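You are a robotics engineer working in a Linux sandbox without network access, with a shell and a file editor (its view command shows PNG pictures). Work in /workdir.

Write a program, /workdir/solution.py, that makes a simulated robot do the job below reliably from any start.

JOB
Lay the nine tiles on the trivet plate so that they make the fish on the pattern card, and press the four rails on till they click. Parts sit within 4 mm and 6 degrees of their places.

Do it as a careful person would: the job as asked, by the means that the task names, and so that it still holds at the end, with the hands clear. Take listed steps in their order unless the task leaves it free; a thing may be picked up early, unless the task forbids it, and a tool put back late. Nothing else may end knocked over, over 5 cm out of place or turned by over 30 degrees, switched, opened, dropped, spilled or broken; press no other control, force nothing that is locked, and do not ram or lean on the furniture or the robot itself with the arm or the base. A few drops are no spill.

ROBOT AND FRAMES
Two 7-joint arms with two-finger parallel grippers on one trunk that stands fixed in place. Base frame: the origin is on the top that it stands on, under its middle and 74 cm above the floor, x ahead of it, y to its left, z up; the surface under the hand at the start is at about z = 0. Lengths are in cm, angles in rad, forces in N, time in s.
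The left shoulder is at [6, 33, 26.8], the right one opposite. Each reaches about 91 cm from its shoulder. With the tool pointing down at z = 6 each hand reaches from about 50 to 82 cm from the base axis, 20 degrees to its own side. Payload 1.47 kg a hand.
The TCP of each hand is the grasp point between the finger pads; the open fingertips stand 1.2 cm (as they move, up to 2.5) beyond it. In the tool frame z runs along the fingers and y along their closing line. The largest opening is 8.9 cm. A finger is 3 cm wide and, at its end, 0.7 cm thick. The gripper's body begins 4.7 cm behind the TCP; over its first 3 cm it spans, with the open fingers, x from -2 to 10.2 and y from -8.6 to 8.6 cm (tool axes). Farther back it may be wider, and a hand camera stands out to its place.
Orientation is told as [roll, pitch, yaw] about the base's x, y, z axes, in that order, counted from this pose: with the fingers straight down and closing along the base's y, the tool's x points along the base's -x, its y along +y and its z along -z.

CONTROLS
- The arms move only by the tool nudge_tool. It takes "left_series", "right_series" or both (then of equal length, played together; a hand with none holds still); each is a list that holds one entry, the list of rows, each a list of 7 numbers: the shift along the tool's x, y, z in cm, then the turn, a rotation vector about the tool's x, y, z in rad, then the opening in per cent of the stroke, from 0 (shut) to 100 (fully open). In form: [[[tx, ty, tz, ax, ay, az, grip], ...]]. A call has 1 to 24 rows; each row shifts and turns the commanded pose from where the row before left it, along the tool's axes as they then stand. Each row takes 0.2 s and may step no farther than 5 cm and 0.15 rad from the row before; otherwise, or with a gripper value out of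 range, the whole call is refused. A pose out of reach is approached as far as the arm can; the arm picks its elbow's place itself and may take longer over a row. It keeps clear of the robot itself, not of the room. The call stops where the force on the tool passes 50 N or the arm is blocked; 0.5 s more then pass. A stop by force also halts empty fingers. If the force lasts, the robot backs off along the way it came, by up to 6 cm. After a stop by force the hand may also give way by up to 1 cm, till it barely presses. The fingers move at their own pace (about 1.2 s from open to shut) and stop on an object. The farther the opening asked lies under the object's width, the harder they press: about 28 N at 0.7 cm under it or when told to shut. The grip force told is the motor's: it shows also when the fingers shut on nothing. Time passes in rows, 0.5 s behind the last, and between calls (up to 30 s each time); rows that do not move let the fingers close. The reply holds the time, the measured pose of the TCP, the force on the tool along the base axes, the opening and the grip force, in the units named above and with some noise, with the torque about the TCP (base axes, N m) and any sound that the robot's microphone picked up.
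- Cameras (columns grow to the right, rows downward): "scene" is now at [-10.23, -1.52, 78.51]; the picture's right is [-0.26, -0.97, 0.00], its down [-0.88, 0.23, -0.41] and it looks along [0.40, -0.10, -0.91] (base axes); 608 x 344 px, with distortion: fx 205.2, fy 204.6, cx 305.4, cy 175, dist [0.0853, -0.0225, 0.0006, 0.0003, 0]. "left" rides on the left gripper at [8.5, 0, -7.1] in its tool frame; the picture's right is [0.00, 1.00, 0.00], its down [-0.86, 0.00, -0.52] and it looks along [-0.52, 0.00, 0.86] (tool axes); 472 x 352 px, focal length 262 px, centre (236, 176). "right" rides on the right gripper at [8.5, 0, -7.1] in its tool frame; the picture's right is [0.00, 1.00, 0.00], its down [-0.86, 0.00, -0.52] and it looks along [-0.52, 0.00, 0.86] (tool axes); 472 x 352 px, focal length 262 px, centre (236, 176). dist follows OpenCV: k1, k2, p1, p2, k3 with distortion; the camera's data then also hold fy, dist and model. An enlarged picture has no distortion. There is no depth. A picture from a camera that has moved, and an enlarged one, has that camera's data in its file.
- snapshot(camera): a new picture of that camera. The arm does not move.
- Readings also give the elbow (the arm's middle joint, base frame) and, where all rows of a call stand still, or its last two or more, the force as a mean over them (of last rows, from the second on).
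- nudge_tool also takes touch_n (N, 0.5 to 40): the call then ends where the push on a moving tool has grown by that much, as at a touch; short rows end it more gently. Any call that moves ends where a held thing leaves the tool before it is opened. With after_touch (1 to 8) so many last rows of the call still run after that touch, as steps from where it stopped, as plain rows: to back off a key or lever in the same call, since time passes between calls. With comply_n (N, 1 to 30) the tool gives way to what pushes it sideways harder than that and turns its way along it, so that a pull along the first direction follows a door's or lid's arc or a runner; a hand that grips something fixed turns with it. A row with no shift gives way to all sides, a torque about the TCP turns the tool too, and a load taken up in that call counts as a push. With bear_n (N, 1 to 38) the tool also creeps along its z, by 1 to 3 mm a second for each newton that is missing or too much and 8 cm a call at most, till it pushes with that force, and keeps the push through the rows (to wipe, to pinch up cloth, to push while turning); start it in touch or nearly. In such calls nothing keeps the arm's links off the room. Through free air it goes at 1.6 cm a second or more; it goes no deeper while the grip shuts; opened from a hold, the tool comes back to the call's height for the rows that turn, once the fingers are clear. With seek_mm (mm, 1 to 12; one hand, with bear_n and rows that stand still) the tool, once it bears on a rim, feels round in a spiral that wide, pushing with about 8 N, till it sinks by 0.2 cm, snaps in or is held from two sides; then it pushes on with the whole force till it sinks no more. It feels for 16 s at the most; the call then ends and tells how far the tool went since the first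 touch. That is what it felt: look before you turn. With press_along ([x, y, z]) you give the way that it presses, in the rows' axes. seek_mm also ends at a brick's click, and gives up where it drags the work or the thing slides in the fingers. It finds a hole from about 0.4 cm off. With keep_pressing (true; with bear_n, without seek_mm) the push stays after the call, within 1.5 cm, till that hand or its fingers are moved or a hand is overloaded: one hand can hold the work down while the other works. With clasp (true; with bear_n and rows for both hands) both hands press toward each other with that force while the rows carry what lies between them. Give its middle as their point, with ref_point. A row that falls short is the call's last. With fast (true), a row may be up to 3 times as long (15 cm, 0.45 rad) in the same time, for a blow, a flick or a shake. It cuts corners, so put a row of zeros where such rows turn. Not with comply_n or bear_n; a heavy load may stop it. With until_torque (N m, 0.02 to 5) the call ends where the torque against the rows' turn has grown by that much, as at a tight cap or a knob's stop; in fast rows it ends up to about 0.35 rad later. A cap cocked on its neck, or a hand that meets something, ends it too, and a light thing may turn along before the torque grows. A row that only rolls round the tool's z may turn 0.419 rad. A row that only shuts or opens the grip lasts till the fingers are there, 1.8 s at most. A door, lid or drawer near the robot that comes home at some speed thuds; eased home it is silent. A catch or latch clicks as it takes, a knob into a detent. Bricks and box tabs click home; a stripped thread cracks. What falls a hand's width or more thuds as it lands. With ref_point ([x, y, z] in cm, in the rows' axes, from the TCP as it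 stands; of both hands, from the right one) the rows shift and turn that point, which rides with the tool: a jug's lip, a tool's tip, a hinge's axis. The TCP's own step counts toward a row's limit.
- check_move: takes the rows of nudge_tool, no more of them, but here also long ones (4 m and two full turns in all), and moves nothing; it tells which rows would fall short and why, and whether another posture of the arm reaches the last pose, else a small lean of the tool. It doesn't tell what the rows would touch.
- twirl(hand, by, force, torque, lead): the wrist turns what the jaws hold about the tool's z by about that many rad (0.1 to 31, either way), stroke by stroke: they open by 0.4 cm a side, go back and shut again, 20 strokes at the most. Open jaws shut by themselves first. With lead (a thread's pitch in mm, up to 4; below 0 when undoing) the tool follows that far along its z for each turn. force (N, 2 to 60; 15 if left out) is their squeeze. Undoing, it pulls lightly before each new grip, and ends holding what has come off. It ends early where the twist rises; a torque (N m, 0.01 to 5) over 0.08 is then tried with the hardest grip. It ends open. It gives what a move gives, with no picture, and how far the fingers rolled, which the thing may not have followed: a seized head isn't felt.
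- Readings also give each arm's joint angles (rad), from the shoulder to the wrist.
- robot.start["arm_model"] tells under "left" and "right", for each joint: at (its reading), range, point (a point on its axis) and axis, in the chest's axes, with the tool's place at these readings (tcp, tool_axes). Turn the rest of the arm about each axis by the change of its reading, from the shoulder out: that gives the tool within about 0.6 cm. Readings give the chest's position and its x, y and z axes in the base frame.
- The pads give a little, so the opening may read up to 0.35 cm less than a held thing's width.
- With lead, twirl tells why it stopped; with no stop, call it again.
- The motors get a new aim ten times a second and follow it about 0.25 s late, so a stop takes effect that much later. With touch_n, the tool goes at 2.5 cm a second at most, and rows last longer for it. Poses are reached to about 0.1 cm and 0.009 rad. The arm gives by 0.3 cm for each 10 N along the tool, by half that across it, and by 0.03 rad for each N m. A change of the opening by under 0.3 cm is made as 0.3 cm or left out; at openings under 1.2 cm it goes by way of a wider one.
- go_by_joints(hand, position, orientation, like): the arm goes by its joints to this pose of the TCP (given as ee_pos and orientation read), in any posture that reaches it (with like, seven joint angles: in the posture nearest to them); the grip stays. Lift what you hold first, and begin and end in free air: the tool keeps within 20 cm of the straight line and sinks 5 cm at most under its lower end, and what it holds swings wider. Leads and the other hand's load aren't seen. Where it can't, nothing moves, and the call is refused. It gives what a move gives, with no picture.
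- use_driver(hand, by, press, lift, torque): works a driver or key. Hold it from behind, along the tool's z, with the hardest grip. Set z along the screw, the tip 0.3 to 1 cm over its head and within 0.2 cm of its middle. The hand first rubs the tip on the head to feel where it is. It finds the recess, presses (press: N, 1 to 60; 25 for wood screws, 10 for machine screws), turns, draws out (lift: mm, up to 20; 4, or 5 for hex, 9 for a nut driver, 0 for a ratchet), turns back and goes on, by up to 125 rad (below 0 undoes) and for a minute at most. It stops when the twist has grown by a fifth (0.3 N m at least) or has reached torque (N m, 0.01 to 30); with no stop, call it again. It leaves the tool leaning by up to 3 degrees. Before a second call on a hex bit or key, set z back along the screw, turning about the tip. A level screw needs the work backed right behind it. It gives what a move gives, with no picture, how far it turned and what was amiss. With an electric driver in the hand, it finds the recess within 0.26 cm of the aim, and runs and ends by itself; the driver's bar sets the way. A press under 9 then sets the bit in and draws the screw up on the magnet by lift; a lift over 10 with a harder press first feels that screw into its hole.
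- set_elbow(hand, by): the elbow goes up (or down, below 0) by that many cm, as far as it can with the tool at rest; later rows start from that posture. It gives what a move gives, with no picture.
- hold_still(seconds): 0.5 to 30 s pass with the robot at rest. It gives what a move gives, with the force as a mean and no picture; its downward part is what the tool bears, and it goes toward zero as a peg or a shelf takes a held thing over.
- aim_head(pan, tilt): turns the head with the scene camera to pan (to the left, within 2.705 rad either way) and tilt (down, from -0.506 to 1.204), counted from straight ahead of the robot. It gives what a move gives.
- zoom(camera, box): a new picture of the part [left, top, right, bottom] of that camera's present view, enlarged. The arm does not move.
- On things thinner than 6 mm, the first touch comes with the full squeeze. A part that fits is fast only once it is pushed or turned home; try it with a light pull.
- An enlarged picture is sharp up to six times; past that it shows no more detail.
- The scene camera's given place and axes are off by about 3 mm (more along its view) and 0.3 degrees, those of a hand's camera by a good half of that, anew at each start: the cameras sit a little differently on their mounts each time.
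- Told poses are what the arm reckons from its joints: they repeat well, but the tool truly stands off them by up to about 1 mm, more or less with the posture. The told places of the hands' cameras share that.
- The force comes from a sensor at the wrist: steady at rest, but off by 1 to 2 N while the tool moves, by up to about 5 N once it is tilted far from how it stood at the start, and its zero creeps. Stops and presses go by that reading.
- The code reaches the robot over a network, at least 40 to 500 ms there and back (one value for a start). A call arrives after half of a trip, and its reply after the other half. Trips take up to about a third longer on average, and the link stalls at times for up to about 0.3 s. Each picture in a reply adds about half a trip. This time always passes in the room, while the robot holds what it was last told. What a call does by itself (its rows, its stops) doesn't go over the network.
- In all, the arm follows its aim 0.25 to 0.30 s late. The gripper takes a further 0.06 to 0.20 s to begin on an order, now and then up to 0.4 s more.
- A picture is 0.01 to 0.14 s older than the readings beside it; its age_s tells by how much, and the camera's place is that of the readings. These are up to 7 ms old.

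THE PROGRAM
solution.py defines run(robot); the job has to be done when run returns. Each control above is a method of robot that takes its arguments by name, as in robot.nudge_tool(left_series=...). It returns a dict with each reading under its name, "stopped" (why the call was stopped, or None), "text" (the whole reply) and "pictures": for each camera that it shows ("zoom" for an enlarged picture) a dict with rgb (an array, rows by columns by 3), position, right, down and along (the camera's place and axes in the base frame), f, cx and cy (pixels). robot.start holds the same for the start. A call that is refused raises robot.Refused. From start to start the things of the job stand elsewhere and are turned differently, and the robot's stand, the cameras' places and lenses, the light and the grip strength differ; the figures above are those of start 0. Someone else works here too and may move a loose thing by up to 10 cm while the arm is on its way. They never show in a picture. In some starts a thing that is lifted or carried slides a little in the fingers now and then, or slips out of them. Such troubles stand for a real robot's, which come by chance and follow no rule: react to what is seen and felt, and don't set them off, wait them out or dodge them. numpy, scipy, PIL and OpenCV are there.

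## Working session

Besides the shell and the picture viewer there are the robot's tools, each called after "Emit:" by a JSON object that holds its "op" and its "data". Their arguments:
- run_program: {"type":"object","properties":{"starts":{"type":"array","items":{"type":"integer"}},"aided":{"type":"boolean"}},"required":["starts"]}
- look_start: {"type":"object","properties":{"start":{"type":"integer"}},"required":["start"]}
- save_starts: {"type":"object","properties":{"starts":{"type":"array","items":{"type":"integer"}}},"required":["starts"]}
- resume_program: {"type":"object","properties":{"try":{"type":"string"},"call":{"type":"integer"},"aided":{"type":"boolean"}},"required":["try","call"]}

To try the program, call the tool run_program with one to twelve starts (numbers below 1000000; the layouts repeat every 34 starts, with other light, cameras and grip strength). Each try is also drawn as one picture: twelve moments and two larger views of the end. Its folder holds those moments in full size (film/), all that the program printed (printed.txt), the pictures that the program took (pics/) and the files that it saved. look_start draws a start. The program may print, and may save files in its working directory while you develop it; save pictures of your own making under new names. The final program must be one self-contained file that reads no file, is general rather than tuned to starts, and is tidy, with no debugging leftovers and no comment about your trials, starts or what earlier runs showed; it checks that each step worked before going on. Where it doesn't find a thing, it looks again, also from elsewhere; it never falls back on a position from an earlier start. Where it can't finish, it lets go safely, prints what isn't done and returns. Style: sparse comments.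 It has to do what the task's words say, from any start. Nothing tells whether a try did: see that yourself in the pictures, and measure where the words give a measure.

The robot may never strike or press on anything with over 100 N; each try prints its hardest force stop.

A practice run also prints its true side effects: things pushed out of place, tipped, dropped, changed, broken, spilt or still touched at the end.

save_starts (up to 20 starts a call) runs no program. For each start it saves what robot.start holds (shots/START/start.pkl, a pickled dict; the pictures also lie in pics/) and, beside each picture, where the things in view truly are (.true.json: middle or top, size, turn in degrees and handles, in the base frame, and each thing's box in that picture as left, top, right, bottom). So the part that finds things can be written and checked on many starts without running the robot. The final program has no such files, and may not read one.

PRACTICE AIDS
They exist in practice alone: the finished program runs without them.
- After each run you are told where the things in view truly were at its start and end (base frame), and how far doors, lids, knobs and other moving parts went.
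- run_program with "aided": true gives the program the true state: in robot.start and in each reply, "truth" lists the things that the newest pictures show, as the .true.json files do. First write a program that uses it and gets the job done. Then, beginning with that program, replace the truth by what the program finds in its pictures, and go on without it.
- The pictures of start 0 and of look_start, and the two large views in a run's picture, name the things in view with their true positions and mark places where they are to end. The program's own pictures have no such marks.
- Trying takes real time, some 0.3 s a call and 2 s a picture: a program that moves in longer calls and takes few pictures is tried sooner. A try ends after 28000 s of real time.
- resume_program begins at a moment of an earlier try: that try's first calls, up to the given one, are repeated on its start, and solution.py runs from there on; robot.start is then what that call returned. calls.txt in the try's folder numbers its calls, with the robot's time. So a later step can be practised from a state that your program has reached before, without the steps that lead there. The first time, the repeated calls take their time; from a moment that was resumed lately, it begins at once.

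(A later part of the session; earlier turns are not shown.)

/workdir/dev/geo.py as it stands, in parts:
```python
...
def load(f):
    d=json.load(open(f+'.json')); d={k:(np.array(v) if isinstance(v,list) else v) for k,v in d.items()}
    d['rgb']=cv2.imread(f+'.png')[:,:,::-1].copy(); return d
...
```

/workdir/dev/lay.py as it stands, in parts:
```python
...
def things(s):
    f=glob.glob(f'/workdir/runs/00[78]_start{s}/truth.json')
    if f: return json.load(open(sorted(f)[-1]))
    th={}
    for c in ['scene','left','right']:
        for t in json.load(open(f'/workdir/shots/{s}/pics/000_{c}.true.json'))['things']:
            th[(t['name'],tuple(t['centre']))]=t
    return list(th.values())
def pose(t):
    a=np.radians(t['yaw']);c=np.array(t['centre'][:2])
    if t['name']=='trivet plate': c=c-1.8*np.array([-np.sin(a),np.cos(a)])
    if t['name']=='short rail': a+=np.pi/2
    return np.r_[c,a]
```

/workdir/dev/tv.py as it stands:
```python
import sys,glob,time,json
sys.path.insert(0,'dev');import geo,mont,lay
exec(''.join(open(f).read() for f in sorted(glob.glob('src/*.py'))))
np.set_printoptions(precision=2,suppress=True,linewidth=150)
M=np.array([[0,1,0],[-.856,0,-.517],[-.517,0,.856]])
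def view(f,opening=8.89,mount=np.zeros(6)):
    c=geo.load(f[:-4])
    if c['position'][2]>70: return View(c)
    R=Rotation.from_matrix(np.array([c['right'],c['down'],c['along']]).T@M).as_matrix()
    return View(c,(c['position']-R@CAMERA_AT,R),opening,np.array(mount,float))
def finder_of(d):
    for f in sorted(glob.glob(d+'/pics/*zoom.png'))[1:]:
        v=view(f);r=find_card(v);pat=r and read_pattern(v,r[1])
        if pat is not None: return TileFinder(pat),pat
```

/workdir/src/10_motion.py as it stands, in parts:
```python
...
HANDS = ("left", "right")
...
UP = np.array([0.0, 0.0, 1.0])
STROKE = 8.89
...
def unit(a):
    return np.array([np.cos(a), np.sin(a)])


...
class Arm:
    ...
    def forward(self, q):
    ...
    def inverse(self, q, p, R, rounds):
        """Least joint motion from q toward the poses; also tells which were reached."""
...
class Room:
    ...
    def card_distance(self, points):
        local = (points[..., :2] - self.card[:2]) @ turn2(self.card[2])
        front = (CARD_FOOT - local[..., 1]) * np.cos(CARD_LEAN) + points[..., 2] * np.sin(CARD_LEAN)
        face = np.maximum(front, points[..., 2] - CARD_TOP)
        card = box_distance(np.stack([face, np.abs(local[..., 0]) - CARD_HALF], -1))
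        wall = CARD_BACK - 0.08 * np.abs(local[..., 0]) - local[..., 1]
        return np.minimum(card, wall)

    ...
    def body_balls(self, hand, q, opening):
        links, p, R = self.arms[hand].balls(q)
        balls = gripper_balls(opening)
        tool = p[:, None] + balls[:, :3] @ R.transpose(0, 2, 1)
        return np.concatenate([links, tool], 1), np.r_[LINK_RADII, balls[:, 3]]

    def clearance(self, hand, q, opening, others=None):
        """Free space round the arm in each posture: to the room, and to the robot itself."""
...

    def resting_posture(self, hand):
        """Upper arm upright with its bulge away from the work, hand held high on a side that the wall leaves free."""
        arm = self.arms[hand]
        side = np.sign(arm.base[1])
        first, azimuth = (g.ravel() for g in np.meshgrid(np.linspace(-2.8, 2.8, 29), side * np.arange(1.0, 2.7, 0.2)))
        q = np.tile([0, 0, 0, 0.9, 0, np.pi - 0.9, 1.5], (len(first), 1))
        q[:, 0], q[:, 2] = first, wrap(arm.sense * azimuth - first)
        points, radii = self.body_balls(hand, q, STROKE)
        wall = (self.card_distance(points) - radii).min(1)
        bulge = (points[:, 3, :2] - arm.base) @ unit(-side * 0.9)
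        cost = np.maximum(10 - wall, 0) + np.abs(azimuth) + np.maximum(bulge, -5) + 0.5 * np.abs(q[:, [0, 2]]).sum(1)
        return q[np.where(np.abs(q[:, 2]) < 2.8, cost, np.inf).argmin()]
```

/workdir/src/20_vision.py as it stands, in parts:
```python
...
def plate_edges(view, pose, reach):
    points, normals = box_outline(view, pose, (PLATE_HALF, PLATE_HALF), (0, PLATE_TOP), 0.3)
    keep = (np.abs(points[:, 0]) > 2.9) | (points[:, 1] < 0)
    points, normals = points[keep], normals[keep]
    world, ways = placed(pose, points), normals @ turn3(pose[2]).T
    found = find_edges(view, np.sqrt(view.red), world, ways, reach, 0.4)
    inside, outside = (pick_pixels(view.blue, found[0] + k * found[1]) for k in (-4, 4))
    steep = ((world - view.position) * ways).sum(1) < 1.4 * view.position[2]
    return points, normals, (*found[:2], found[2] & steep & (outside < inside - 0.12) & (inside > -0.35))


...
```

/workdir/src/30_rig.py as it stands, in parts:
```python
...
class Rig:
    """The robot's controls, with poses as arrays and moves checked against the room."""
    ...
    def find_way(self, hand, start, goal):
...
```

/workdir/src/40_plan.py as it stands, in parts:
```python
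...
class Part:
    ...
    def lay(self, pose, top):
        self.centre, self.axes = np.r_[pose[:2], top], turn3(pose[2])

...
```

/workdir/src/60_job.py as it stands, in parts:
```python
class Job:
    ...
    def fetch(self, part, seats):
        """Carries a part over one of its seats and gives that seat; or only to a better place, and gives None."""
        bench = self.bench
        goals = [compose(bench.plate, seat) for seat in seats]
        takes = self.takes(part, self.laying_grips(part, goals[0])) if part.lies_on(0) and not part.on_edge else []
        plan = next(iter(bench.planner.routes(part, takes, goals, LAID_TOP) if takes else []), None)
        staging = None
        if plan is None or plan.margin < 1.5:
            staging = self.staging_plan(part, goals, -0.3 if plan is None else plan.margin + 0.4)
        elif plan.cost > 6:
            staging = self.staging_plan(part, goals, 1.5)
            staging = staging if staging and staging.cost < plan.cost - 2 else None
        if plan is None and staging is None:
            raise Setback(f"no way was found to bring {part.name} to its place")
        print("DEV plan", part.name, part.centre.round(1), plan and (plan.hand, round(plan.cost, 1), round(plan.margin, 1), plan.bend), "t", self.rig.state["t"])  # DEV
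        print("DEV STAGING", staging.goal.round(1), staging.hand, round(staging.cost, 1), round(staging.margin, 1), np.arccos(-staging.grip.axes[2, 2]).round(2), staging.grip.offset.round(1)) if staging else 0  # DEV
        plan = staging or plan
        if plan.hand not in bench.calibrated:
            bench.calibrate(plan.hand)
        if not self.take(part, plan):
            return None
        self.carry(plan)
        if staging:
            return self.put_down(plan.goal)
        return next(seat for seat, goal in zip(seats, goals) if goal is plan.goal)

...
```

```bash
        """Sets the fingertips on a laid part. Gives the hand and the height of the touch above a seated top."""
        spot = part.centre + along * part.axes[:, 0]
        hand = self.bench.reach([(spot + 6 * UP, tool_axes(part.pose[2] + turn)) for turn in part.turns], 1.0, opening)
        if hand is None:
            raise Setback(f"{part.name} is out of reach")
        self.rig.glide(hand, [(spot + (tip_length(opening) + 1.5) * UP, self.rig.pose(hand)[1])])
        self.rig.feel(hand, -2.0 * UP)
        return hand, self.rig.pose(hand)[0][2] - tip_length(opening) - LAID_TOP

    def slide_tile(self, part):
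        """Draws a laid tile straight with the fingertips on its face."""
        rig, bench = self.rig, self.bench
        bench.charted = False
        hand, height = self.touch(part, 2.8)
        if abs(height) > 0.4:
            raise Setback(f"{part.name} does not lie flat")
        goal = compose(bench.plate, part.seat * 1.005)
        p, R = rig.pose(hand)
        p, R = p + np.r_[goal[:2] - part.pose[:2], 0], turn3(wrap(goal[2] - part.pose[2])) @ R
        print("DEV SLIDE", part.name, round(height, 2), round(bench.crookedness(part), 2))  # DEV
        for _ in range(3):
            at = rig.pose(hand)[0]
            rig.bear(hand, 11, rig.rows(hand, [(np.r_[p[:2], at[2]], R)], 0.1, 0.025))
            if np.linalg.norm((rig.pose(hand)[0] - p)[:2]) < 0.06:
                break
        rig.shift(hand, 2 * UP, 1.0)

    def set_rail(self, part, seat):
        """Lowers a rail onto its pins, a hair outside where tiles stand close."""
        bench = self.bench
        seat = self.fetch(part, [seat, seat + [0, 0, np.pi]])
        if seat is None:
            return
        outward = seat[:2] / PIN_LINE
        bias = np.clip(max(bench.overhang(tile, seat) for tile in bench.laid() if tile.rail is None) + 0.1, 0.02, 0.08)
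        for out, along in ((0, 0), (0.05, 0), (0, 0.1), (0, -0.1), (-0.07, 0), (0.12, 0)):
            grip, hand = self.sight_held(), self.held[1]
            height = self.lower(seat + np.r_[(bias + out) * outward + along * unit(seat[2]), 0])
            print("DEV lowered", round(height, 2), round(bias, 2), out, along)  # DEV
            if height < THICKNESS - 0.2:
                self.let_go()
                part.lay(compose(bench.plate, seat), LAID_TOP)
                part.seat = seat
                return
            self.rig.shift(hand, (CARRY_GAP - PLATE_TOP - height) * UP, 1.0)
        bench.charted = False
        raise Setback(f"{part.name} does not go onto its pins")

    def press_rail(self, part):
        """Presses a rail till it snaps home; failing that, compares its top with the tiles'."""
        rig, bench = self.rig, self.bench
        hand, start = self.touch(part, 0.0)
        if not -0.4 < start < 0.8:
            part.seat = None
            bench.forget(part, part.centre)
            raise Setback(f"{part.name} does not sit on its pins")
        for force in (8, 16, 24, 30, 36):
            before = rig.pose(hand)[0][2]
            rig.nudge(hand, [[0] * 7] * 5, bear_n=force, comply_n=4)
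            print("DEV press", force, round(start, 2), round(rig.pose(hand)[0][2] - tip_length(0) - LAID_TOP, 2), rig.state[hand + "_contact_force"], repr(rig.reply["text"][:150]) if before - rig.pose(hand)[0][2] > 0.06 else "")  # DEV
            part.clicked = "click" in rig.reply["text"].lower()
            if part.clicked:
                break
        end = rig.pose(hand)[0][2] - tip_length(0) - LAID_TOP
        rig.shift(hand, 2.5 * UP, 1.0)
        bench.charted = False
        if not part.clicked:
            beside = min((tile for tile in bench.laid() if tile.rail is None), key=lambda t: np.linalg.norm(t.centre - part.centre))
            other, level = self.touch(beside, 0.0)
            print("DEV tile level", round(level, 2), round(end, 2))  # DEV
            part.clicked = other == hand and end < level + 0.04
            rig.shift(other, 2.5 * UP, 1.0)

    def steps(self):
        """What is to be done, the most pressing first, as (what, how often it may be tried, step, arguments)."""
        bench = self.bench
        if bench.missing():
            yield ("survey", len(bench.laid())), 6, bench.survey, ()
        if not bench.plate_known:
            return
        if not bench.charted:
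            yield ("chart", len(bench.laid())), 40, bench.chart, ()
        tiles = [part for part in bench.laid() if part.rail is None]
        in_the_way = [part for part in bench.loose() if bench.over_plate(part)]
        for part in sorted(tiles, key=bench.crookedness, reverse=True) if not in_the_way else ():
            if bench.crookedness(part) > 0:
                yield ("slide", part.tile), 4, self.slide_tile, (part,)
        for index in TILE_ORDER:
            part = bench.tile(index)
            if part is not None and part.seat is None:
                yield ("lay", index), 12, self.lay_tile, (part,)
        for number, (kind, seat) in enumerate(SEATS) if len(tiles) == 9 else ():
            part = bench.rail_on(seat)
            spare = [rail for rail in bench.loose() if rail.rail == kind]
            if part is not None and not part.clicked:
                yield ("press", number), 4, self.press_rail, (part,)
            elif part is None and spare:
                goal = compose(bench.plate, seat)[:2]
                part = min(spare, key=lambda rail: np.linalg.norm(rail.centre[:2] - goal) - 99 * (rail in in_the_way))
                yield ("set", number), 12, self.set_rail, (part, seat)

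    def work(self):
        while True:
            chosen = next((step for step in self.steps() if self.tries[step[0]] < step[1]), None)
            if chosen is None:
                return
            what, _, step, arguments = chosen
            self.tries[what] += 1
            if self.rig.state["t"] > 1500: return print("DEV OUT OF TIME")  # DEV
            try:
                step(*arguments)
            except Setback as setback:
                print("DEV SETBACK", setback, self.rig.state["t"])  # DEV
                self.recover()

    def undone(self):
        bench = self.bench
        left = []
        for index in range(9):
            part = bench.tile(index)
            if part is None or part.seat is None:
                left.append(f"tile {index + 1} is not laid")
            elif (np.abs(relative(bench.plate, part.pose) - part.seat) > (0.35, 0.35, 0.09)).any():
                left.append(f"tile {index + 1} lies off its place")
        rails = sum(part.clicked for part in bench.laid())
        return left + [f"{4 - rails} of the rails are not pressed on"] * (rails < 4)

    def run(self):
        bench = self.bench
        try:
            bench.lift_hands()
            bench.read_card()
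            self.work()
            bench.use(None)
        except Setback as setback:
            print(f"Stopped: {setback}.")
        left = self.undone()
        print(f"Not done: {'; '.join(left)}." if left else "The fish is laid and the four rails are pressed on.")


def run(robot):
    Job(robot).run()
E
python - <<'E'
s=open('/workdir/src/10_motion.py').read()
s=s.replace("from collections import namedtuple","from collections import Counter, namedtuple")
open('/workdir/src/10_motion.py','w').write(s)
s=open('/workdir/src/30_rig.py').read()
s=s.replace("def best_posture(self, hand, poses, margin, others=None):","def best_posture(self, hand, poses, margin, opening, others):").replace("self.room.clearance(hand, q, self.opening(hand), others)","self.room.clearance(hand, q, opening, others)")
s=s.replace('''        self.grip[hand] = float(np.clip(100 * opening / STROKE, 0, 100))
        self.nudge(hand, [[0, 0, 0, 0, 0, 0, self.grip[hand]]])''','''        grip = float(np.clip(100 * opening / STROKE, 0, 100))
        if grip != self.grip[hand] or abs(self.opening(hand) - opening) > 0.3:
            self.grip[hand] = grip
            self.nudge(hand, [[0, 0, 0, 0, 0, 0, grip]])''')
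open('/workdir/src/30_rig.py','w').write(s)
E
dev/build.sh; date
```

```text
1847 solution.py
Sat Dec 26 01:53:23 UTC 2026
```

Emit:
{"op": "run_program", "data": {"starts": [13,1,5]}}

```text
start 13: the program ran to its end; ended at 223 s after 126 calls; force stops 0; side effects: none; picture: runs/016_start13/film.png
truly, at the start (base frame, cm): trivet plate middle [39.8, -15.9, 1.0], turned -93.0 degrees; sgraffito tile middle [13.9, -19.7, 0.6], turned -136.0 degrees; sgraffito tile middle [36.8, 29.8, 0.6], turned 133.0 degrees; sgraffito tile middle [16.8, 16.0, 0.6], turned 105.0 degrees; sgraffito tile middle [34.1, -41.8, 0.6], turned 104.0 degrees; sgraffito tile middle [16.6, -11.3, 0.6], turned -66.0 degrees; sgraffito tile middle [27.0, -34.4, 0.6], turned -93.0 degrees; sgraffito tile middle [54.2, -45.3, 0.6], turned -7.0 degrees; sgraffito tile middle [33.1, 17.4, 0.6], turned 162.0 degrees; sgraffito tile middle [18.3, 6.0, 0.6], turned -149.0 degrees; long rail middle [40.5, 7.3, 0.6], turned -90.0 degrees; short rail middle [47.2, 17.5, 0.6], turned 161.0 degrees; long rail middle [42.4, -39.6, 0.6], turned -88.0 degrees; short rail middle [48.3, -37.6, 0.6], turned 3.0 degrees; pattern card middle [65.9, -14.9, 13.3], turned -91.0 degrees
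truly, at the end (base frame, cm): trivet plate middle [39.8, -15.9, 1.0], turned -93.0 degrees; sgraffito tile middle [13.9, -19.7, 0.6], turned -136.0 degrees; sgraffito tile middle [36.8, 29.8, 0.6], turned 133.0 degrees; sgraffito tile middle [16.8, 16.0, 0.6], turned 105.0 degrees; sgraffito tile middle [34.1, -41.8, 0.6], turned 104.0 degrees; sgraffito tile middle [16.5, -10.8, 0.6], turned -66.0 degrees; sgraffito tile middle [27.0, -34.4, 0.6], turned -93.0 degrees; sgraffito tile middle [54.2, -45.3, 0.6], turned -7.0 degrees; sgraffito tile middle [33.1, 17.4, 0.6], turned 162.0 degrees; sgraffito tile middle [18.3, 6.0, 0.6], turned -149.0 degrees; long rail middle [40.5, 7.3, 0.6], turned -90.0 degrees; short rail middle [47.2, 17.5, 0.6], turned 161.0 degrees; long rail middle [42.4, -39.6, 0.6], turned -88.0 degrees; short rail middle [48.3, -37.6, 0.6], turned 3.0 degrees
DEV head survey 13 True
DEV plan tile 5 [ 16.7 -11.3   1.2] ('left', np.float64(0.3), np.float64(4.9), 0) t 16.6
DEV mount left 4 [-0.2114  0.1586  0.3437 -0.002  -0.0055 -0.0008] [ 37.898 -15.692  -1.618]
DEV refind 0.97 [-0.21  0.03  0.  ] 0.0 [0. 0.]
DEV gripped 4.99 27.6 [0.06 0.01 0.04] depth 0.86
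DEV SETBACK the plate is not where it was seen 51.0
DEV head survey 13 True
DEV plan tile 5 [ 16.5 -11.3   1.2] ('left', np.float64(0.3), np.float64(4.7), 0) t 66.6
DEV refind 0.97 [-0.03 -0.    0.  ] 0.0 [0. 0.]
DEV gripped 4.99 27.5 [0.   0.05 0.07] depth 0.83
DEV SETBACK the plate is not where it was seen 81.3
DEV head survey 13 True
DEV plan tile 5 [ 16.4 -11.3   1.2] ('left', np.float64(0.3), np.float64(4.6), 0) t 96.8
DEV refind 0.97 [0.02 0.25 0.  ] 0.0 [0. 0.]
DEV gripped 4.99 27.5 [ 0.04 -0.   -0.06] depth 0.96
DEV carry stopped stopped in row 5 (left hand): the held thing left the tool; the commanded pose is now the measured one [ 19.  -11.5   5.7]
DEV SETBACK tile 5 is not in the fingers 108.4
DEV found tile 5 [ 16.8 -11.2   1.2] [0. 0.] 
DEV head survey 13 True
DEV plan tile 5 [ 16.8 -11.2   1.2] ('left', np.float64(0.3), np.float64(5.0), 0) t 123.3
DEV refind 0.97 [-0.22  0.03  0.  ] 0.01 [0. 0.]
DEV gripped 4.99 27.7 [-0.02 -0.08  0.05] depth 0.85
DEV SETBACK the plate is not where it was seen 144.5
DEV head survey 13 True
DEV plan tile 5 [ 16.6 -11.1   1.2] ('left', np.float64(0.3), np.float64(4.7), 0) t 159.8
DEV refind 0.97 [0.01 0.09 0.  ] 0.0 [0. 0.]
DEV gripped 4.99 27.3 [-0.03  0.12 -0.07] depth 0.97
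DEV SETBACK the plate is not where it was seen 174.6
DEV head survey 13 True
DEV plan tile 5 [ 16.6 -11.1   1.2] ('left', np.float64(0.3), np.float64(4.8), 0) t 190.8
DEV refind 0.97 [-0.11  0.16  0.  ] 0.0 [0. 0.]
DEV gripped 4.99 27.6 [-0.05  0.08  0.01] depth 0.89
DEV SETBACK the plate is not where it was seen 205.9
Not done: tile 1 is not laid; tile 2 is not laid; tile 3 is not laid; tile 4 is not laid; tile 5 is not laid; tile 6 is not laid; tile 7 is not laid; tile 8 is not laid; tile 9 is not laid; 4 of the rails are not pressed on.

start 1: the program ran to its end; ended at 5 s after 4 calls; force stops 0; side effects: none; picture: runs/016_start1/film.png
truly, at the start (base frame, cm): trivet plate middle [42.3, 13.6, 1.0], turned -133.0 degrees; sgraffito tile middle [20.2, 24.9, 0.6], turned 56.0 degrees; sgraffito tile middle [55.8, 28.2, 0.6], turned -160.0 degrees; sgraffito tile middle [62.2, 54.4, 0.6], turned 97.0 degrees; sgraffito tile middle [13.6, -0.8, 0.6], turned -6.0 degrees; sgraffito tile middle [47.1, 36.4, 0.6], turned 147.0 degrees; sgraffito tile middle [9.8, 21.8, 0.6], turned 1.0 degrees; sgraffito tile middle [32.4, -17.2, 0.6], turned -172.0 degrees; sgraffito tile middle [37.2, 40.6, 0.6], turned 39.0 degrees; sgraffito tile middle [46.7, 49.0, 0.6], turned -40.0 degrees; long rail middle [68.2, 49.9, 0.6], turned -132.0 degrees; short rail middle [72.1, 37.9, 0.6], turned 4.0 degrees; long rail middle [24.9, -5.3, 0.6], turned 53.0 degrees; short rail middle [33.6, -5.4, 0.6], turned -39.0 degrees; pattern card middle [60.4, -2.3, 13.3], turned -137.0 degrees
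truly, at the end (base frame, cm): trivet plate middle [42.3, 13.6, 1.0], turned -133.0 degrees; sgraffito tile middle [20.2, 24.9, 0.6], turned 56.0 degrees; sgraffito tile middle [55.8, 28.2, 0.6], turned -160.0 degrees; sgraffito tile middle [62.2, 54.4, 0.6], turned 97.0 degrees; sgraffito tile middle [13.6, -0.8, 0.6], turned -6.0 degrees; sgraffito tile middle [47.1, 36.4, 0.6], turned 147.0 degrees; sgraffito tile middle [9.8, 21.8, 0.6], turned 1.0 degrees; sgraffito tile middle [32.4, -17.2, 0.6], turned -172.0 degrees; sgraffito tile middle [37.2, 40.6, 0.6], turned 39.0 degrees; sgraffito tile middle [46.7, 49.0, 0.6], turned -40.0 degrees; long rail middle [68.2, 49.9, 0.6], turned -132.0 degrees; short rail middle [72.1, 37.9, 0.6], turned 4.0 degrees; long rail middle [24.9, -5.3, 0.6], turned 53.0 degrees; short rail middle [33.6, -5.4, 0.6], turned -39.0 degrees; pattern card middle [60.4, -2.3, 13.3], turned -137.0 degrees
Stopped: no clear way for the right arm.
Not done: tile 1 is not laid; tile 2 is not laid; tile 3 is not laid; tile 4 is not laid; tile 5 is not laid; tile 6 is not laid; tile 7 is not laid; tile 8 is not laid; tile 9 is not laid; 4 of the rails are not pressed on.

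start 5: the program ran to its end; ended at 258 s after 126 calls; force stops 0; side effects: none; picture: runs/016_start5/film.png
truly, at the start (base frame, cm): trivet plate middle [38.9, -19.3, 1.0], turned 172.0 degrees; sgraffito tile middle [28.1, -52.4, 0.6], turned 131.0 degrees; sgraffito tile middle [24.4, -0.5, 0.6], turned -77.0 degrees; sgraffito tile middle [18.6, 8.2, 0.6], turned 117.0 degrees; sgraffito tile middle [16.3, -23.8, 0.6], turned 90.0 degrees; sgraffito tile middle [29.7, 18.6, 0.6], turned -178.0 degrees; sgraffito tile middle [29.7, -37.6, 0.6], turned -179.0 degrees; sgraffito tile middle [21.0, -15.1, 0.6], turned 111.0 degrees; sgraffito tile middle [33.4, 5.6, 0.6], turned -172.0 degrees; long rail middle [40.4, 8.1, 0.6], turned -89.0 degrees; short rail middle [46.0, 9.5, 0.6], turned -3.0 degrees; long rail middle [42.0, -45.9, 0.6], turned -84.0 degrees; short rail middle [47.7, -42.3, 0.6], turned -5.0 degrees; pattern card middle [63.9, -19.1, 13.3], turned -92.0 degrees
truly, at the end (base frame, cm): trivet plate middle [38.9, -19.3, 1.0], turned 172.0 degrees; sgraffito tile middle [28.1, -52.4, 0.6], turned 131.0 degrees; sgraffito tile middle [24.4, -0.5, 0.6], turned -77.0 degrees; sgraffito tile middle [18.6, 8.2, 0.6], turned 117.0 degrees; sgraffito tile middle [16.3, -23.8, 0.6], turned 90.0 degrees; sgraffito tile middle [30.8, 16.0, 0.6], turned -177.0 degrees; sgraffito tile middle [29.7, -37.6, 0.6], turned -179.0 degrees; sgraffito tile middle [21.2, -43.3, 0.6], turned 107.0 degrees; sgraffito tile middle [21.0, -15.1, 0.6], turned 111.0 degrees; sgraffito tile middle [33.4, 5.6, 0.6], turned -172.0 degrees; long rail middle [40.4, 8.1, 0.6], turned -89.0 degrees; short rail middle [46.0, 9.5, 0.6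], turned -3.0 degrees; long rail middle [42.0, -45.9, 0.6], turned -84.0 degrees; short rail middle [47.7, -42.3, 0.6], turned -5.0 degrees
DEV head survey 12 True
DEV plan tile 5 [30.  18.2  1.2] ('right', np.float64(0.4), np.float64(7.4), 0) t 42.8
DEV mount right 4 [ 0.1897  0.0265  0.0578  0.001  -0.0005 -0.0002] [ 39.151 -17.548   2.995]
DEV refind 0.99 [-0.26  0.35  0.  ] 0.0 [0. 0.]
DEV gripped 5.0 27.6 [-0.01 -0.14  0.07] depth 0.83
DEV carry stopped stopped in row 6 (right hand): the held thing left the tool; the commanded pose is now the measured one [31.5 11.8  5.6]
DEV SETBACK tile 5 is not in the fingers 76.1
DEV found tile 5 [30.5 16.   1.2] [0. 0.] 
DEV head survey 13 True
DEV plan tile 5 [30.5 16.   1.2] ('right', np.float64(0.4), np.float64(7.4), 0) t 84.7
DEV refind 0.99 [ 0.04 -0.03  0.  ] 0.0 [0. 0.]
DEV gripped 5.0 27.9 [ 0.03 -0.04 -0.09] depth 0.99
DEV SETBACK the plate is not where it was seen 102.0
DEV head survey 13 True
DEV plan tile 5 [30.5 16.   1.2] ('right', np.float64(0.4), np.float64(7.4), 0) t 118.7
DEV refind 0.99 [ 0.1  -0.07  0.  ] 0.0 [0. 0.]
DEV gripped 5.0 26.9 [-0.   -0.02  0.03] depth 0.87
DEV SETBACK the plate is not where it was seen 136.1
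DEV head survey 13 True
DEV plan tile 5 [30.6 15.9  1.2] ('right', np.float64(0.4), np.float64(7.4), 0) t 153.1
DEV refind 0.99 [0.04 0.01 0.  ] 0.01 [0. 0.]
DEV gripped 5.0 27.5 [-0.02  0.06  0.08] depth 0.82
DEV SETBACK the plate is not where it was seen 170.6
DEV head survey 13 True
DEV plan tile 5 [30.7 15.9  1.2] ('right', np.float64(0.4), np.float64(7.4), 0) t 187.9
DEV refind 0.99 [0.19 0.07 0.  ] 0.0 [0. 0.]
DEV gripped 5.0 27.2 [-0.04  0.02 -0.01] depth 0.91
DEV SETBACK the plate is not where it was seen 205.6
DEV head survey 13 True
DEV plan tile 5 [30.9 16.   1.2] ('right', np.float64(0.4), np.float64(7.4), 0) t 222.3
DEV refind 0.99 [-0.09 -0.01  0.  ] 0.0 [0. 0.]
DEV gripped 5.0 27.1 [ 0.01  0.02 -0.07] depth 0.97
DEV SETBACK the plate is not where it was seen 239.3
Not done: tile 1 is not laid; tile 2 is not laid; tile 3 is not laid; tile 4 is not laid; tile 5 is not laid; tile 6 is not laid; tile 7 is not laid; tile 8 is not laid; tile 9 is not laid; 4 of the rails are not pressed on.
```

```bash
cd /workdir; sed -i 's/< 1.4 \* view.position\[2\]/< 1.7 * view.position[2]/' src/20_vision.py; cat dev/lay.py; cat > tmp/t16.py <<'E'
exec(open('dev/tv.py').read())
import pickle
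class Fake:
    Refused=KeyError
    def __init__(s,st): s.start=st
for s in range(34):
    st=pickle.load(open(f'shots/{s}/start.pkl','rb'))
    rig=Rig(Fake(st));room=rig.room
    th=lay.things(s);card=[t for t in th if t['name']=='pattern card'][0]
    room.card=lay.pose(card)
    for h in HANDS:
        p,R=rig.pose(h);q=room.joints[h][None]
        for k in range(1,11): q,_=room.arms[h].inverse(q,p+UP*max(46-p[2],0)*k/10,R,5)
        room.joints[h]=q[0]
    rest={h:room.resting_posture(h) for h in HANDS}
    o=''
    j0=dict(room.joints)
    for order in (HANDS,HANDS[::-1]):
        room.joints=dict(j0)
        for h in order:
            t=time.time()
            try: w=rig.find_way(h,room.joints[h],rest[h]);o+=f' {h}:{len(w)}'
            except Setback: o+=f' {h}:FAIL {[c.round(1) for c in room.clearance(h,np.array([room.joints[h],rest[h]]),8.89)]}'
            room.joints[h]=rest[h]
        o+=' |'
    if 'FAIL' in o or ':4' in o or ':5' in o: print(s,o)
E
python tmp/t16.py
```

```text
import json,glob,os,pickle,numpy as np
def things(s):
    f=glob.glob(f'/workdir/runs/00[78]_start{s}/truth.json')
    if f: return json.load(open(sorted(f)[-1]))
    th={}
    for c in ['scene','left','right']:
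        for t in json.load(open(f'/workdir/shots/{s}/pics/000_{c}.true.json'))['things']:
            th[(t['name'],tuple(t['centre']))]=t
    return list(th.values())
def pose(t):
    a=np.radians(t['yaw']);c=np.array(t['centre'][:2])
    if t['name']=='trivet plate': c=c-1.8*np.array([-np.sin(a),np.cos(a)])
    if t['name']=='short rail': a+=np.pi/2
    return np.r_[c,a]
0  left:5 right:2 | right:2 left:5 |
1  left:2 right:4 | right:4 left:2 |
6  left:5 right:2 | right:2 left:5 |
8  left:4 right:2 | right:2 left:4 |
12  left:2 right:FAIL [array([2.7, 9.3]), array([19.4, 18.9])] | right:FAIL [array([2.7, 9.3]), array([19.4, 18.9])] left:2 |
14  left:2 right:4 | right:4 left:2 |
17  left:4 right:2 | right:2 left:4 |
18  left:2 right:5 | right:5 left:2 |
20  left:4 right:2 | right:2 left:4 |
22  left:2 right:4 | right:4 left:2 |
33  left:4 right:2 | right:2 left:4 |
```

```bash
cd /workdir; cat > tmp/t17.py <<'E'
exec(open('dev/tv.py').read())
import pickle
class Fake:
    Refused=KeyError
    def __init__(s,st): s.start=st
for s in (1,12,0):
    st=pickle.load(open(f'shots/{s}/start.pkl','rb'))
    rig=Rig(Fake(st));room=rig.room
    th=lay.things(s);card=[t for t in th if t['name']=='pattern card'][0]
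    room.card=lay.pose(card)
    for h in HANDS:
        p,R=rig.pose(h);q=room.joints[h][None]
        for k in range(1,11): q,_=room.arms[h].inverse(q,p+UP*max(46-p[2],0)*k/10,R,5)
        room.joints[h]=q[0]
    h='right' if s else 'left';rest=room.resting_posture(h)
    q=np.linspace(room.joints[h],rest,9)
    print(s,room.card,room.joints[h],rest);print(room.arms[h].forward(q)[0].T.round(0));print(room.clearance(h,q,8.89))
E
python tmp/t17.py
```

```text
1 [60.4  -2.3  -2.39] [ 0.67  0.45  0.12  0.74 -0.06  1.95 -2.38] [1.8  0.   1.88 0.9  0.   2.24 1.5 ]
[[ 46.  32.  16.  -1. -14. -25. -30. -29. -24.]
 [  3.  12.  15.  12.   4.  -8. -22. -37. -51.]
 [ 46.  49.  52.  55.  57.  59.  60.  60.  59.]]
(array([ 5.78,  9.3 , 13.01, 13.1 , 13.1 , 13.1 , 13.1 , 13.1 , 11.56]), array([19.37, 14.41,  4.65,  0.13, -8.23, -4.83,  6.96, 16.86, 18.92]))
12 [54.4  -2.3  -2.37] [ 0.67  0.46  0.13  0.73 -0.06  1.95 -2.38] [1.8  0.   1.88 0.9  0.   2.24 1.5 ]
[[ 46.  32.  16.  -0. -14. -24. -30. -29. -24.]
 [  3.  12.  15.  12.   4.  -8. -22. -37. -51.]
 [ 46.  49.  52.  55.  57.  59.  60.  60.  59.]]
(array([ 2.73,  6.21,  9.93, 10.35, 10.35, 10.35, 10.35, 10.35,  9.28]), array([19.37, 16.12,  7.35,  0.21, -8.22, -4.82,  6.92, 16.87, 18.94]))
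0 [60.    3.4  -0.79] [ 0.7   0.24  0.22  1.07 -0.05  1.84 -2.25] [1.8  0.   2.08 0.9  0.   2.24 1.5 ]
[[ 39.  23.   6.  -9. -22. -29. -31. -28. -20.]
 [ -5. -12. -13.  -8.   2.  16.  31.  45.  57.]
 [ 46.  48.  51.  54.  56.  57.  58.  59.  59.]]
(array([ 9.01, 12.76, 13.61, 13.61, 13.61, 13.61, 13.61, 13.61,  9.72]), array([19.88, 10.5 ,  2.47, -9.36, -9.1 ,  2.8 , 14.97, 17.61, 19.75]))
```

```bash
cd /workdir; sed -i 's/q\[:, 0\], q\[:, 2\] = first, wrap(arm.sense \* azimuth - first)/q[:, 0], q[:, 2] = first, arm.sense * azimuth - first/' src/10_motion.py; sed -i "s/if 'FAIL' in o or ':4' in o or ':5' in o: print(s,o)/if 'FAIL' in o or ':3' in o or ':4' in o or ':5' in o: print(s,o,rest)/" tmp/t16.py; python tmp/t16.py; sed -i 's/(1,12,0)/(12,0,18)/' tmp/t17.py; python tmp/t17.py
```

```text
0  left:5 right:2 | right:2 left:5 | {'left': array([-2.8 ,  0.  ,  0.4 ,  0.9 ,  0.  ,  2.24,  1.5 ]), 'right': array([ 1.6 ,  0.  , -2.6 ,  0.9 ,  0.  ,  2.24,  1.5 ])}
1  left:2 right:FAIL [array([5.8, 5.6]), array([19.4, 19.7])] | right:FAIL [array([5.8, 5.6]), array([19.4, 19.7])] left:2 | {'left': array([ 1.6 ,  0.  , -2.6 ,  0.9 ,  0.  ,  2.24,  1.5 ]), 'right': array([-2.8 ,  0.  ,  0.4 ,  0.9 ,  0.  ,  2.24,  1.5 ])}
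6  left:5 right:2 | right:2 left:5 | {'left': array([-2.8 ,  0.  ,  0.4 ,  0.9 ,  0.  ,  2.24,  1.5 ]), 'right': array([ 1.6 ,  0.  , -2.6 ,  0.9 ,  0.  ,  2.24,  1.5 ])}
8  left:5 right:2 | right:2 left:5 | {'left': array([-2.8 ,  0.  ,  0.6 ,  0.9 ,  0.  ,  2.24,  1.5 ]), 'right': array([ 1.6 ,  0.  , -2.6 ,  0.9 ,  0.  ,  2.24,  1.5 ])}
9  left:FAIL [array([7.3, 4.7]), array([18.1, 19.8])] right:2 | right:2 left:FAIL [array([7.3, 4.7]), array([18.1, 19.8])] | {'left': array([-2.8 ,  0.  ,  0.4 ,  0.9 ,  0.  ,  2.24,  1.5 ]), 'right': array([ 1.6 ,  0.  , -2.6 ,  0.9 ,  0.  ,  2.24,  1.5 ])}
12  left:2 right:FAIL [array([2.7, 2.9]), array([19.4, 19.8])] | right:FAIL [array([2.7, 2.9]), array([19.4, 19.8])] left:2 | {'left': array([ 1.6 ,  0.  , -2.6 ,  0.9 ,  0.  ,  2.24,  1.5 ]), 'right': array([-2.8 ,  0.  ,  0.4 ,  0.9 ,  0.  ,  2.24,  1.5 ])}
14  left:2 right:5 | right:5 left:2 | {'left': array([ 1.6 ,  0.  , -2.6 ,  0.9 ,  0.  ,  2.24,  1.5 ]), 'right': array([-2.8 ,  0.  ,  0.6 ,  0.9 ,  0.  ,  2.24,  1.5 ])}
17  left:5 right:2 | right:2 left:5 | {'left': array([-2.8 ,  0.  ,  0.4 ,  0.9 ,  0.  ,  2.24,  1.5 ]), 'right': array([ 1.6 ,  0.  , -2.6 ,  0.9 ,  0.  ,  2.24,  1.5 ])}
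18  left:2 right:5 | right:5 left:2 | {'left': array([ 1.6 ,  0.  , -2.6 ,  0.9 ,  0.  ,  2.24,  1.5 ]), 'right': array([-2.8 ,  0.  ,  0.4 ,  0.9 ,  0.  ,  2.24,  1.5 ])}
20  left:5 right:2 | right:2 left:5 | {'left': array([-2.8 ,  0.  ,  0.4 ,  0.9 ,  0.  ,  2.24,  1.5 ]), 'right': array([ 1.6 ,  0.  , -2.6 ,  0.9 ,  0.  ,  2.24,  1.5 ])}
22  left:2 right:5 | right:5 left:2 | {'left': array([ 1.6 ,  0.  , -2.6 ,  0.9 ,  0.  ,  2.24,  1.5 ]), 'right': array([-2.8 ,  0.  ,  0.4 ,  0.9 ,  0.  ,  2.24,  1.5 ])}
33  left:5 right:2 | right:2 left:5 | {'left': array([-2.8 ,  0.  ,  0.4 ,  0.9 ,  0.  ,  2.24,  1.5 ]), 'right': array([ 1.6 ,  0.  , -2.6 ,  0.9 ,  0.  ,  2.24,  1.5 ])}
12 [54.4  -2.3  -2.37] [ 0.67  0.46  0.13  0.73 -0.06  1.95 -2.38] [-2.8   0.    0.4   0.9   0.    2.24  1.5 ]
[[ 46.  55.  56.  48.  35.  19.   3. -10. -20.]
 [  3. -16. -36. -54. -67. -73. -73. -67. -57.]
 [ 46.  48.  50.  52.  54.  55.  57.  58.  59.]]
(array([  2.73,  -7.88, -24.49, -35.33, -38.59, -33.62, -20.59,  -6.33,   2.87]), array([19.37, 19.22, 20.28, 22.7 , 23.53, 23.57, 23.61, 23.05, 19.76]))
0 [60.    3.4  -0.79] [ 0.7   0.24  0.22  1.07 -0.05  1.84 -2.25] [-2.8   0.    0.4   0.9   0.    2.24  1.5 ]
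[[ 39.  50.  53.  48.  37.  21.   5.  -9. -20.]
 [ -5.  12.  31.  49.  63.  71.  72.  67.  57.]
 [ 46.  48.  50.  51.  53.  55.  56.  58.  59.]]
(array([  9.01,   3.52, -14.  , -26.21, -31.27, -27.56, -15.33,  -1.02,   8.4 ]), array([19.88, 19.2 , 20.19, 22.58, 23.77, 23.75, 23.73, 22.85, 19.75]))
18 [60.   -3.4  -2.36] [ 0.81  0.28  0.1   1.01 -0.03  1.86 -2.24] [-2.8   0.    0.4   0.9   0.    2.24  1.5 ]
[[ 39.  50.  54.  49.  37.  22.   5.  -9. -20.]
 [  7. -11. -31. -49. -64. -71. -72. -67. -57.]
 [ 46.  48.  50.  52.  53.  55.  56.  58.  59.]]
(array([  9.81,   3.96, -14.02, -26.56, -31.69, -27.89, -15.5 ,  -0.99,   8.37]), array([20.01, 19.23, 19.89, 22.16, 23.75, 23.73, 23.72, 22.94, 19.77]))
```

```bash
cd /workdir; python - <<'E'
s=open('src/10_motion.py').read()
old=s[s.index("    def resting_posture"):]
new='''    def resting_posture(self, hand):
        """Hand held high and out of the way: swung round to the back, or leaning back where the wall stands close."""
        arm = self.arms[hand]
        side = np.sign(arm.base[1])
        swung = [(first, 0, arm.sense * side * azimuth - first, 0.9, 0, np.pi - 0.9, 1.5)
                 for first in np.linspace(-2.8, 2.8, 29) for azimuth in np.arange(1.0, 2.7, 0.2)]
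        leaning = [(-arm.sense * side * azimuth, -0.95, 0, 1.55, 0, np.pi - 0.6, 1.5) for azimuth in np.arange(0, 1.5, 0.15)]
        q = np.array([posture for posture in swung if abs(posture[2]) < 2.8] + leaning)
        working = np.array([-arm.sense * side * 0.9, 0, 0, 1.6, 0, np.pi - 1.6, 0])
        way = np.linspace(working, q, 8)[2:]
        points, radii = self.body_balls(hand, way.reshape(-1, 7), STROKE)
        wall = (self.card_distance(points) - radii).min(1).reshape(len(way), -1)
        bulge = (points[-len(q):, 3, :2] - arm.base) @ unit(-side * 0.9)
        cost = (np.maximum(10 - wall[-1], 0) + 5 * np.maximum(4 - wall.min(0), 0) + np.abs(q[:, 0] + q[:, 2])
                + np.where(q[:, 1] < 0, 6, np.maximum(bulge, -5) + 0.5 * np.abs(q[:, [0, 2]]).sum(1)))
        return q[cost.argmin()]
'''
s=s.replace(old,new)
open('src/10_motion.py','w').write(s)
E
sed -i "s/    if 'FAIL' in o or.*/    print(s,room.card,o,[r[:3] for r in rest.values()],[room.clearance(h,rest[h],8.89)[0].round() for h in HANDS])/" tmp/t16.py; python tmp/t16.py | sed 's/array//g' | cut -c1-190
```

```text
0 [60.    3.4  -0.79]  left:2 right:2 | right:2 left:2 | [([ 0.  , -0.95,  0.  ]), ([ 1.6,  0. , -2.6])] [([13.]), ([14.])]
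1 [60.4  -2.3  -2.39]  left:2 right:2 | right:2 left:2 | [([ 1.6,  0. , -2.6]), ([ 0.3 , -0.95,  0.  ])] [([14.]), ([9.])]
2 [ 64.4  -19.3   -1.62]  left:2 right:2 | right:2 left:2 | [([ 1.6,  0. , -2.6]), ([ 1.6,  0. , -2.6])] [([14.]), ([14.])]
3 [60.4  24.8  -1.57]  left:2 right:2 | right:2 left:2 | [([ 1.6,  0. , -2.6]), ([ 1.6,  0. , -2.6])] [([14.]), ([14.])]
4 [61.1   3.   -1.55]  left:2 right:2 | right:2 left:2 | [([ 1.6,  0. , -2.6]), ([ 1.6,  0. , -2.6])] [([14.]), ([14.])]
5 [ 63.9  -19.1   -1.61]  left:2 right:2 | right:2 left:2 | [([ 1.6,  0. , -2.6]), ([ 1.6,  0. , -2.6])] [([14.]), ([14.])]
6 [64.2   0.5  -0.77]  left:2 right:2 | right:2 left:2 | [([ 0.15, -0.95,  0.  ]), ([ 1.6,  0. , -2.6])] [([11.]), ([14.])]
7 [ 59.2  -15.9   -1.55]  left:2 right:2 | right:2 left:2 | [([ 1.6,  0. , -2.6]), ([ 1.6,  0. , -2.6])] [([14.]), ([14.])]
8 [54.1  10.2  -0.82]  left:2 right:2 | right:2 left:2 | [([ 0.  , -0.95,  0.  ]), ([ 1.6,  0. , -2.6])] [([14.]), ([14.])]
9 [63.1  -2.5  -0.77]  left:2 right:2 | right:2 left:2 | [([ 0.3 , -0.95,  0.  ]), ([ 1.6,  0. , -2.6])] [([8.]), ([14.])]
10 [ 64.5  -24.1   -1.48]  left:2 right:2 | right:2 left:2 | [([ 1.6,  0. , -2.6]), ([ 1.6,  0. , -2.6])] [([14.]), ([14.])]
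11 [61.6  -9.7  -1.57]  left:2 right:2 | right:2 left:2 | [([ 1.6,  0. , -2.6]), ([ 1.6,  0. , -2.6])] [([14.]), ([14.])]
12 [54.4  -2.3  -2.37]  left:2 right:3 | right:3 left:2 | [([ 1.6,  0. , -2.6]), ([ 0.45, -0.95,  0.  ])] [([14.]), ([6.])]
13 [ 65.9  -14.9   -1.59]  left:2 right:2 | right:2 left:2 | [([ 1.6,  0. , -2.6]), ([ 1.6,  0. , -2.6])] [([14.]), ([14.])]
14 [57.5 -5.2 -2.3]  left:2 right:2 | right:2 left:2 | [([ 1.6,  0. , -2.6]), ([ 0.  , -0.95,  0.  ])] [([14.]), ([14.])]
15 [ 64.9  -25.    -1.57]  left:2 right:2 | right:2 left:2 | [([ 1.6,  0. , -2.6]), ([ 1.6,  0. , -2.6])] [([14.]), ([14.])]
16 [65.3  17.3  -1.55]  left:2 right:2 | right:2 left:2 | [([ 1.6,  0. , -2.6]), ([ 1.6,  0. , -2.6])] [([14.]), ([14.])]
17 [55.5  10.5  -0.79]  left:2 right:2 | right:2 left:2 | [([ 0.  , -0.95,  0.  ]), ([ 1.6,  0. , -2.6])] [([14.]), ([14.])]
18 [60.   -3.4  -2.36]  left:2 right:2 | right:2 left:2 | [([ 1.6,  0. , -2.6]), ([ 0.  , -0.95,  0.  ])] [([14.]), ([13.])]
19 [ 64.9  -20.    -1.57]  left:2 right:2 | right:2 left:2 | [([ 1.6,  0. , -2.6]), ([ 1.6,  0. , -2.6])] [([14.]), ([14.])]
20 [59.9   5.1  -0.77]  left:2 right:2 | right:2 left:2 | [([ 0.  , -0.95,  0.  ]), ([ 1.6,  0. , -2.6])] [([13.]), ([14.])]
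21 [ 65.   -23.8   -1.55]  left:2 right:2 | right:2 left:2 | [([ 1.6,  0. , -2.6]), ([ 1.6,  0. , -2.6])] [([14.]), ([14.])]
22 [60.   -3.4  -2.36]  left:2 right:2 | right:2 left:2 | [([ 1.6,  0. , -2.6]), ([ 0.  , -0.95,  0.  ])] [([14.]), ([13.])]
23 [65.3  -9.8  -1.57]  left:2 right:2 | right:2 left:2 | [([ 1.6,  0. , -2.6]), ([ 1.6,  0. , -2.6])] [([14.]), ([14.])]
24 [64.5  -7.9  -1.57]  left:2 right:2 | right:2 left:2 | [([ 1.6,  0. , -2.6]), ([ 1.6,  0. , -2.6])] [([14.]), ([14.])]
25 [ 58.1  -11.3   -1.59]  left:2 right:2 | right:2 left:2 | [([ 1.6,  0. , -2.6]), ([ 1.6,  0. , -2.6])] [([14.]), ([14.])]
26 [ 66.2  -15.6   -1.59]  left:2 right:2 | right:2 left:2 | [([ 1.6,  0. , -2.6]), ([ 1.6,  0. , -2.6])] [([14.]), ([14.])]
27 [ 60.5  -14.4   -1.54]  left:2 right:2 | right:2 left:2 | [([ 1.6,  0. , -2.6]), ([ 1.6,  0. , -2.6])] [([14.]), ([14.])]
28 [ 57.2  -15.3   -1.62]  left:2 right:2 | right:2 left:2 | [([ 1.6,  0. , -2.6]), ([ 1.6,  0. , -2.6])] [([14.]), ([14.])]
29 [ 62.6  -26.7   -1.55]  left:2 right:2 | right:2 left:2 | [([ 1.6,  0. , -2.6]), ([ 1.6,  0. , -2.6])] [([14.]), ([14.])]
30 [ 64.6  -20.5   -1.62]  left:2 right:2 | right:2 left:2 | [([ 1.6,  0. , -2.6]), ([ 1.6,  0. , -2.6])] [([14.]), ([14.])]
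31 [ 64.8  -22.3   -1.59]  left:2 right:2 | right:2 left:2 | [([ 1.6,  0. , -2.6]), ([ 1.6,  0. , -2.6])] [([14.]), ([14.])]
32 [ 64.   -24.6   -1.48]  left:2 right:2 | right:2 left:2 | [([ 1.6,  0. , -2.6]), ([ 1.6,  0. , -2.6])] [([14.]), ([14.])]
33 [68.2 -4.2 -0.8]  left:2 right:2 | right:2 left:2 | [([ 0.  , -0.95,  0.  ]), ([ 1.6,  0. , -2.6])] [([14.]), ([14.])]
```

```bash
cd /workdir; cat > dev/log.py <<'E'


_print = print


def print(*a):
    with open("dev.log", "a") as f:
        _print(*a, file=f)
    if not str(a[0]).startswith("DEV"):
        _print(*a)
E
cat > dev/build.sh <<'E'
#!/bin/bash
cd /workdir
if [ "$1" = final ]; then cat src/*.py | grep -v '# DEV$' > solution.py; else cat src/*.py dev/log.py "$@" > solution.py; fi
python -m pyflakes solution.py 2>/dev/null; python -c "import ast;ast.parse(open('/workdir/solution.py').read())"; wc -l solution.py
E
sed -i 's/round(plan.cost, 1), round(plan.margin, 1), plan.bend/round(float(plan.cost), 1), round(float(plan.margin), 1), plan.bend/' src/60_job.py; dev/build.sh
```

```text
1861 solution.py
```

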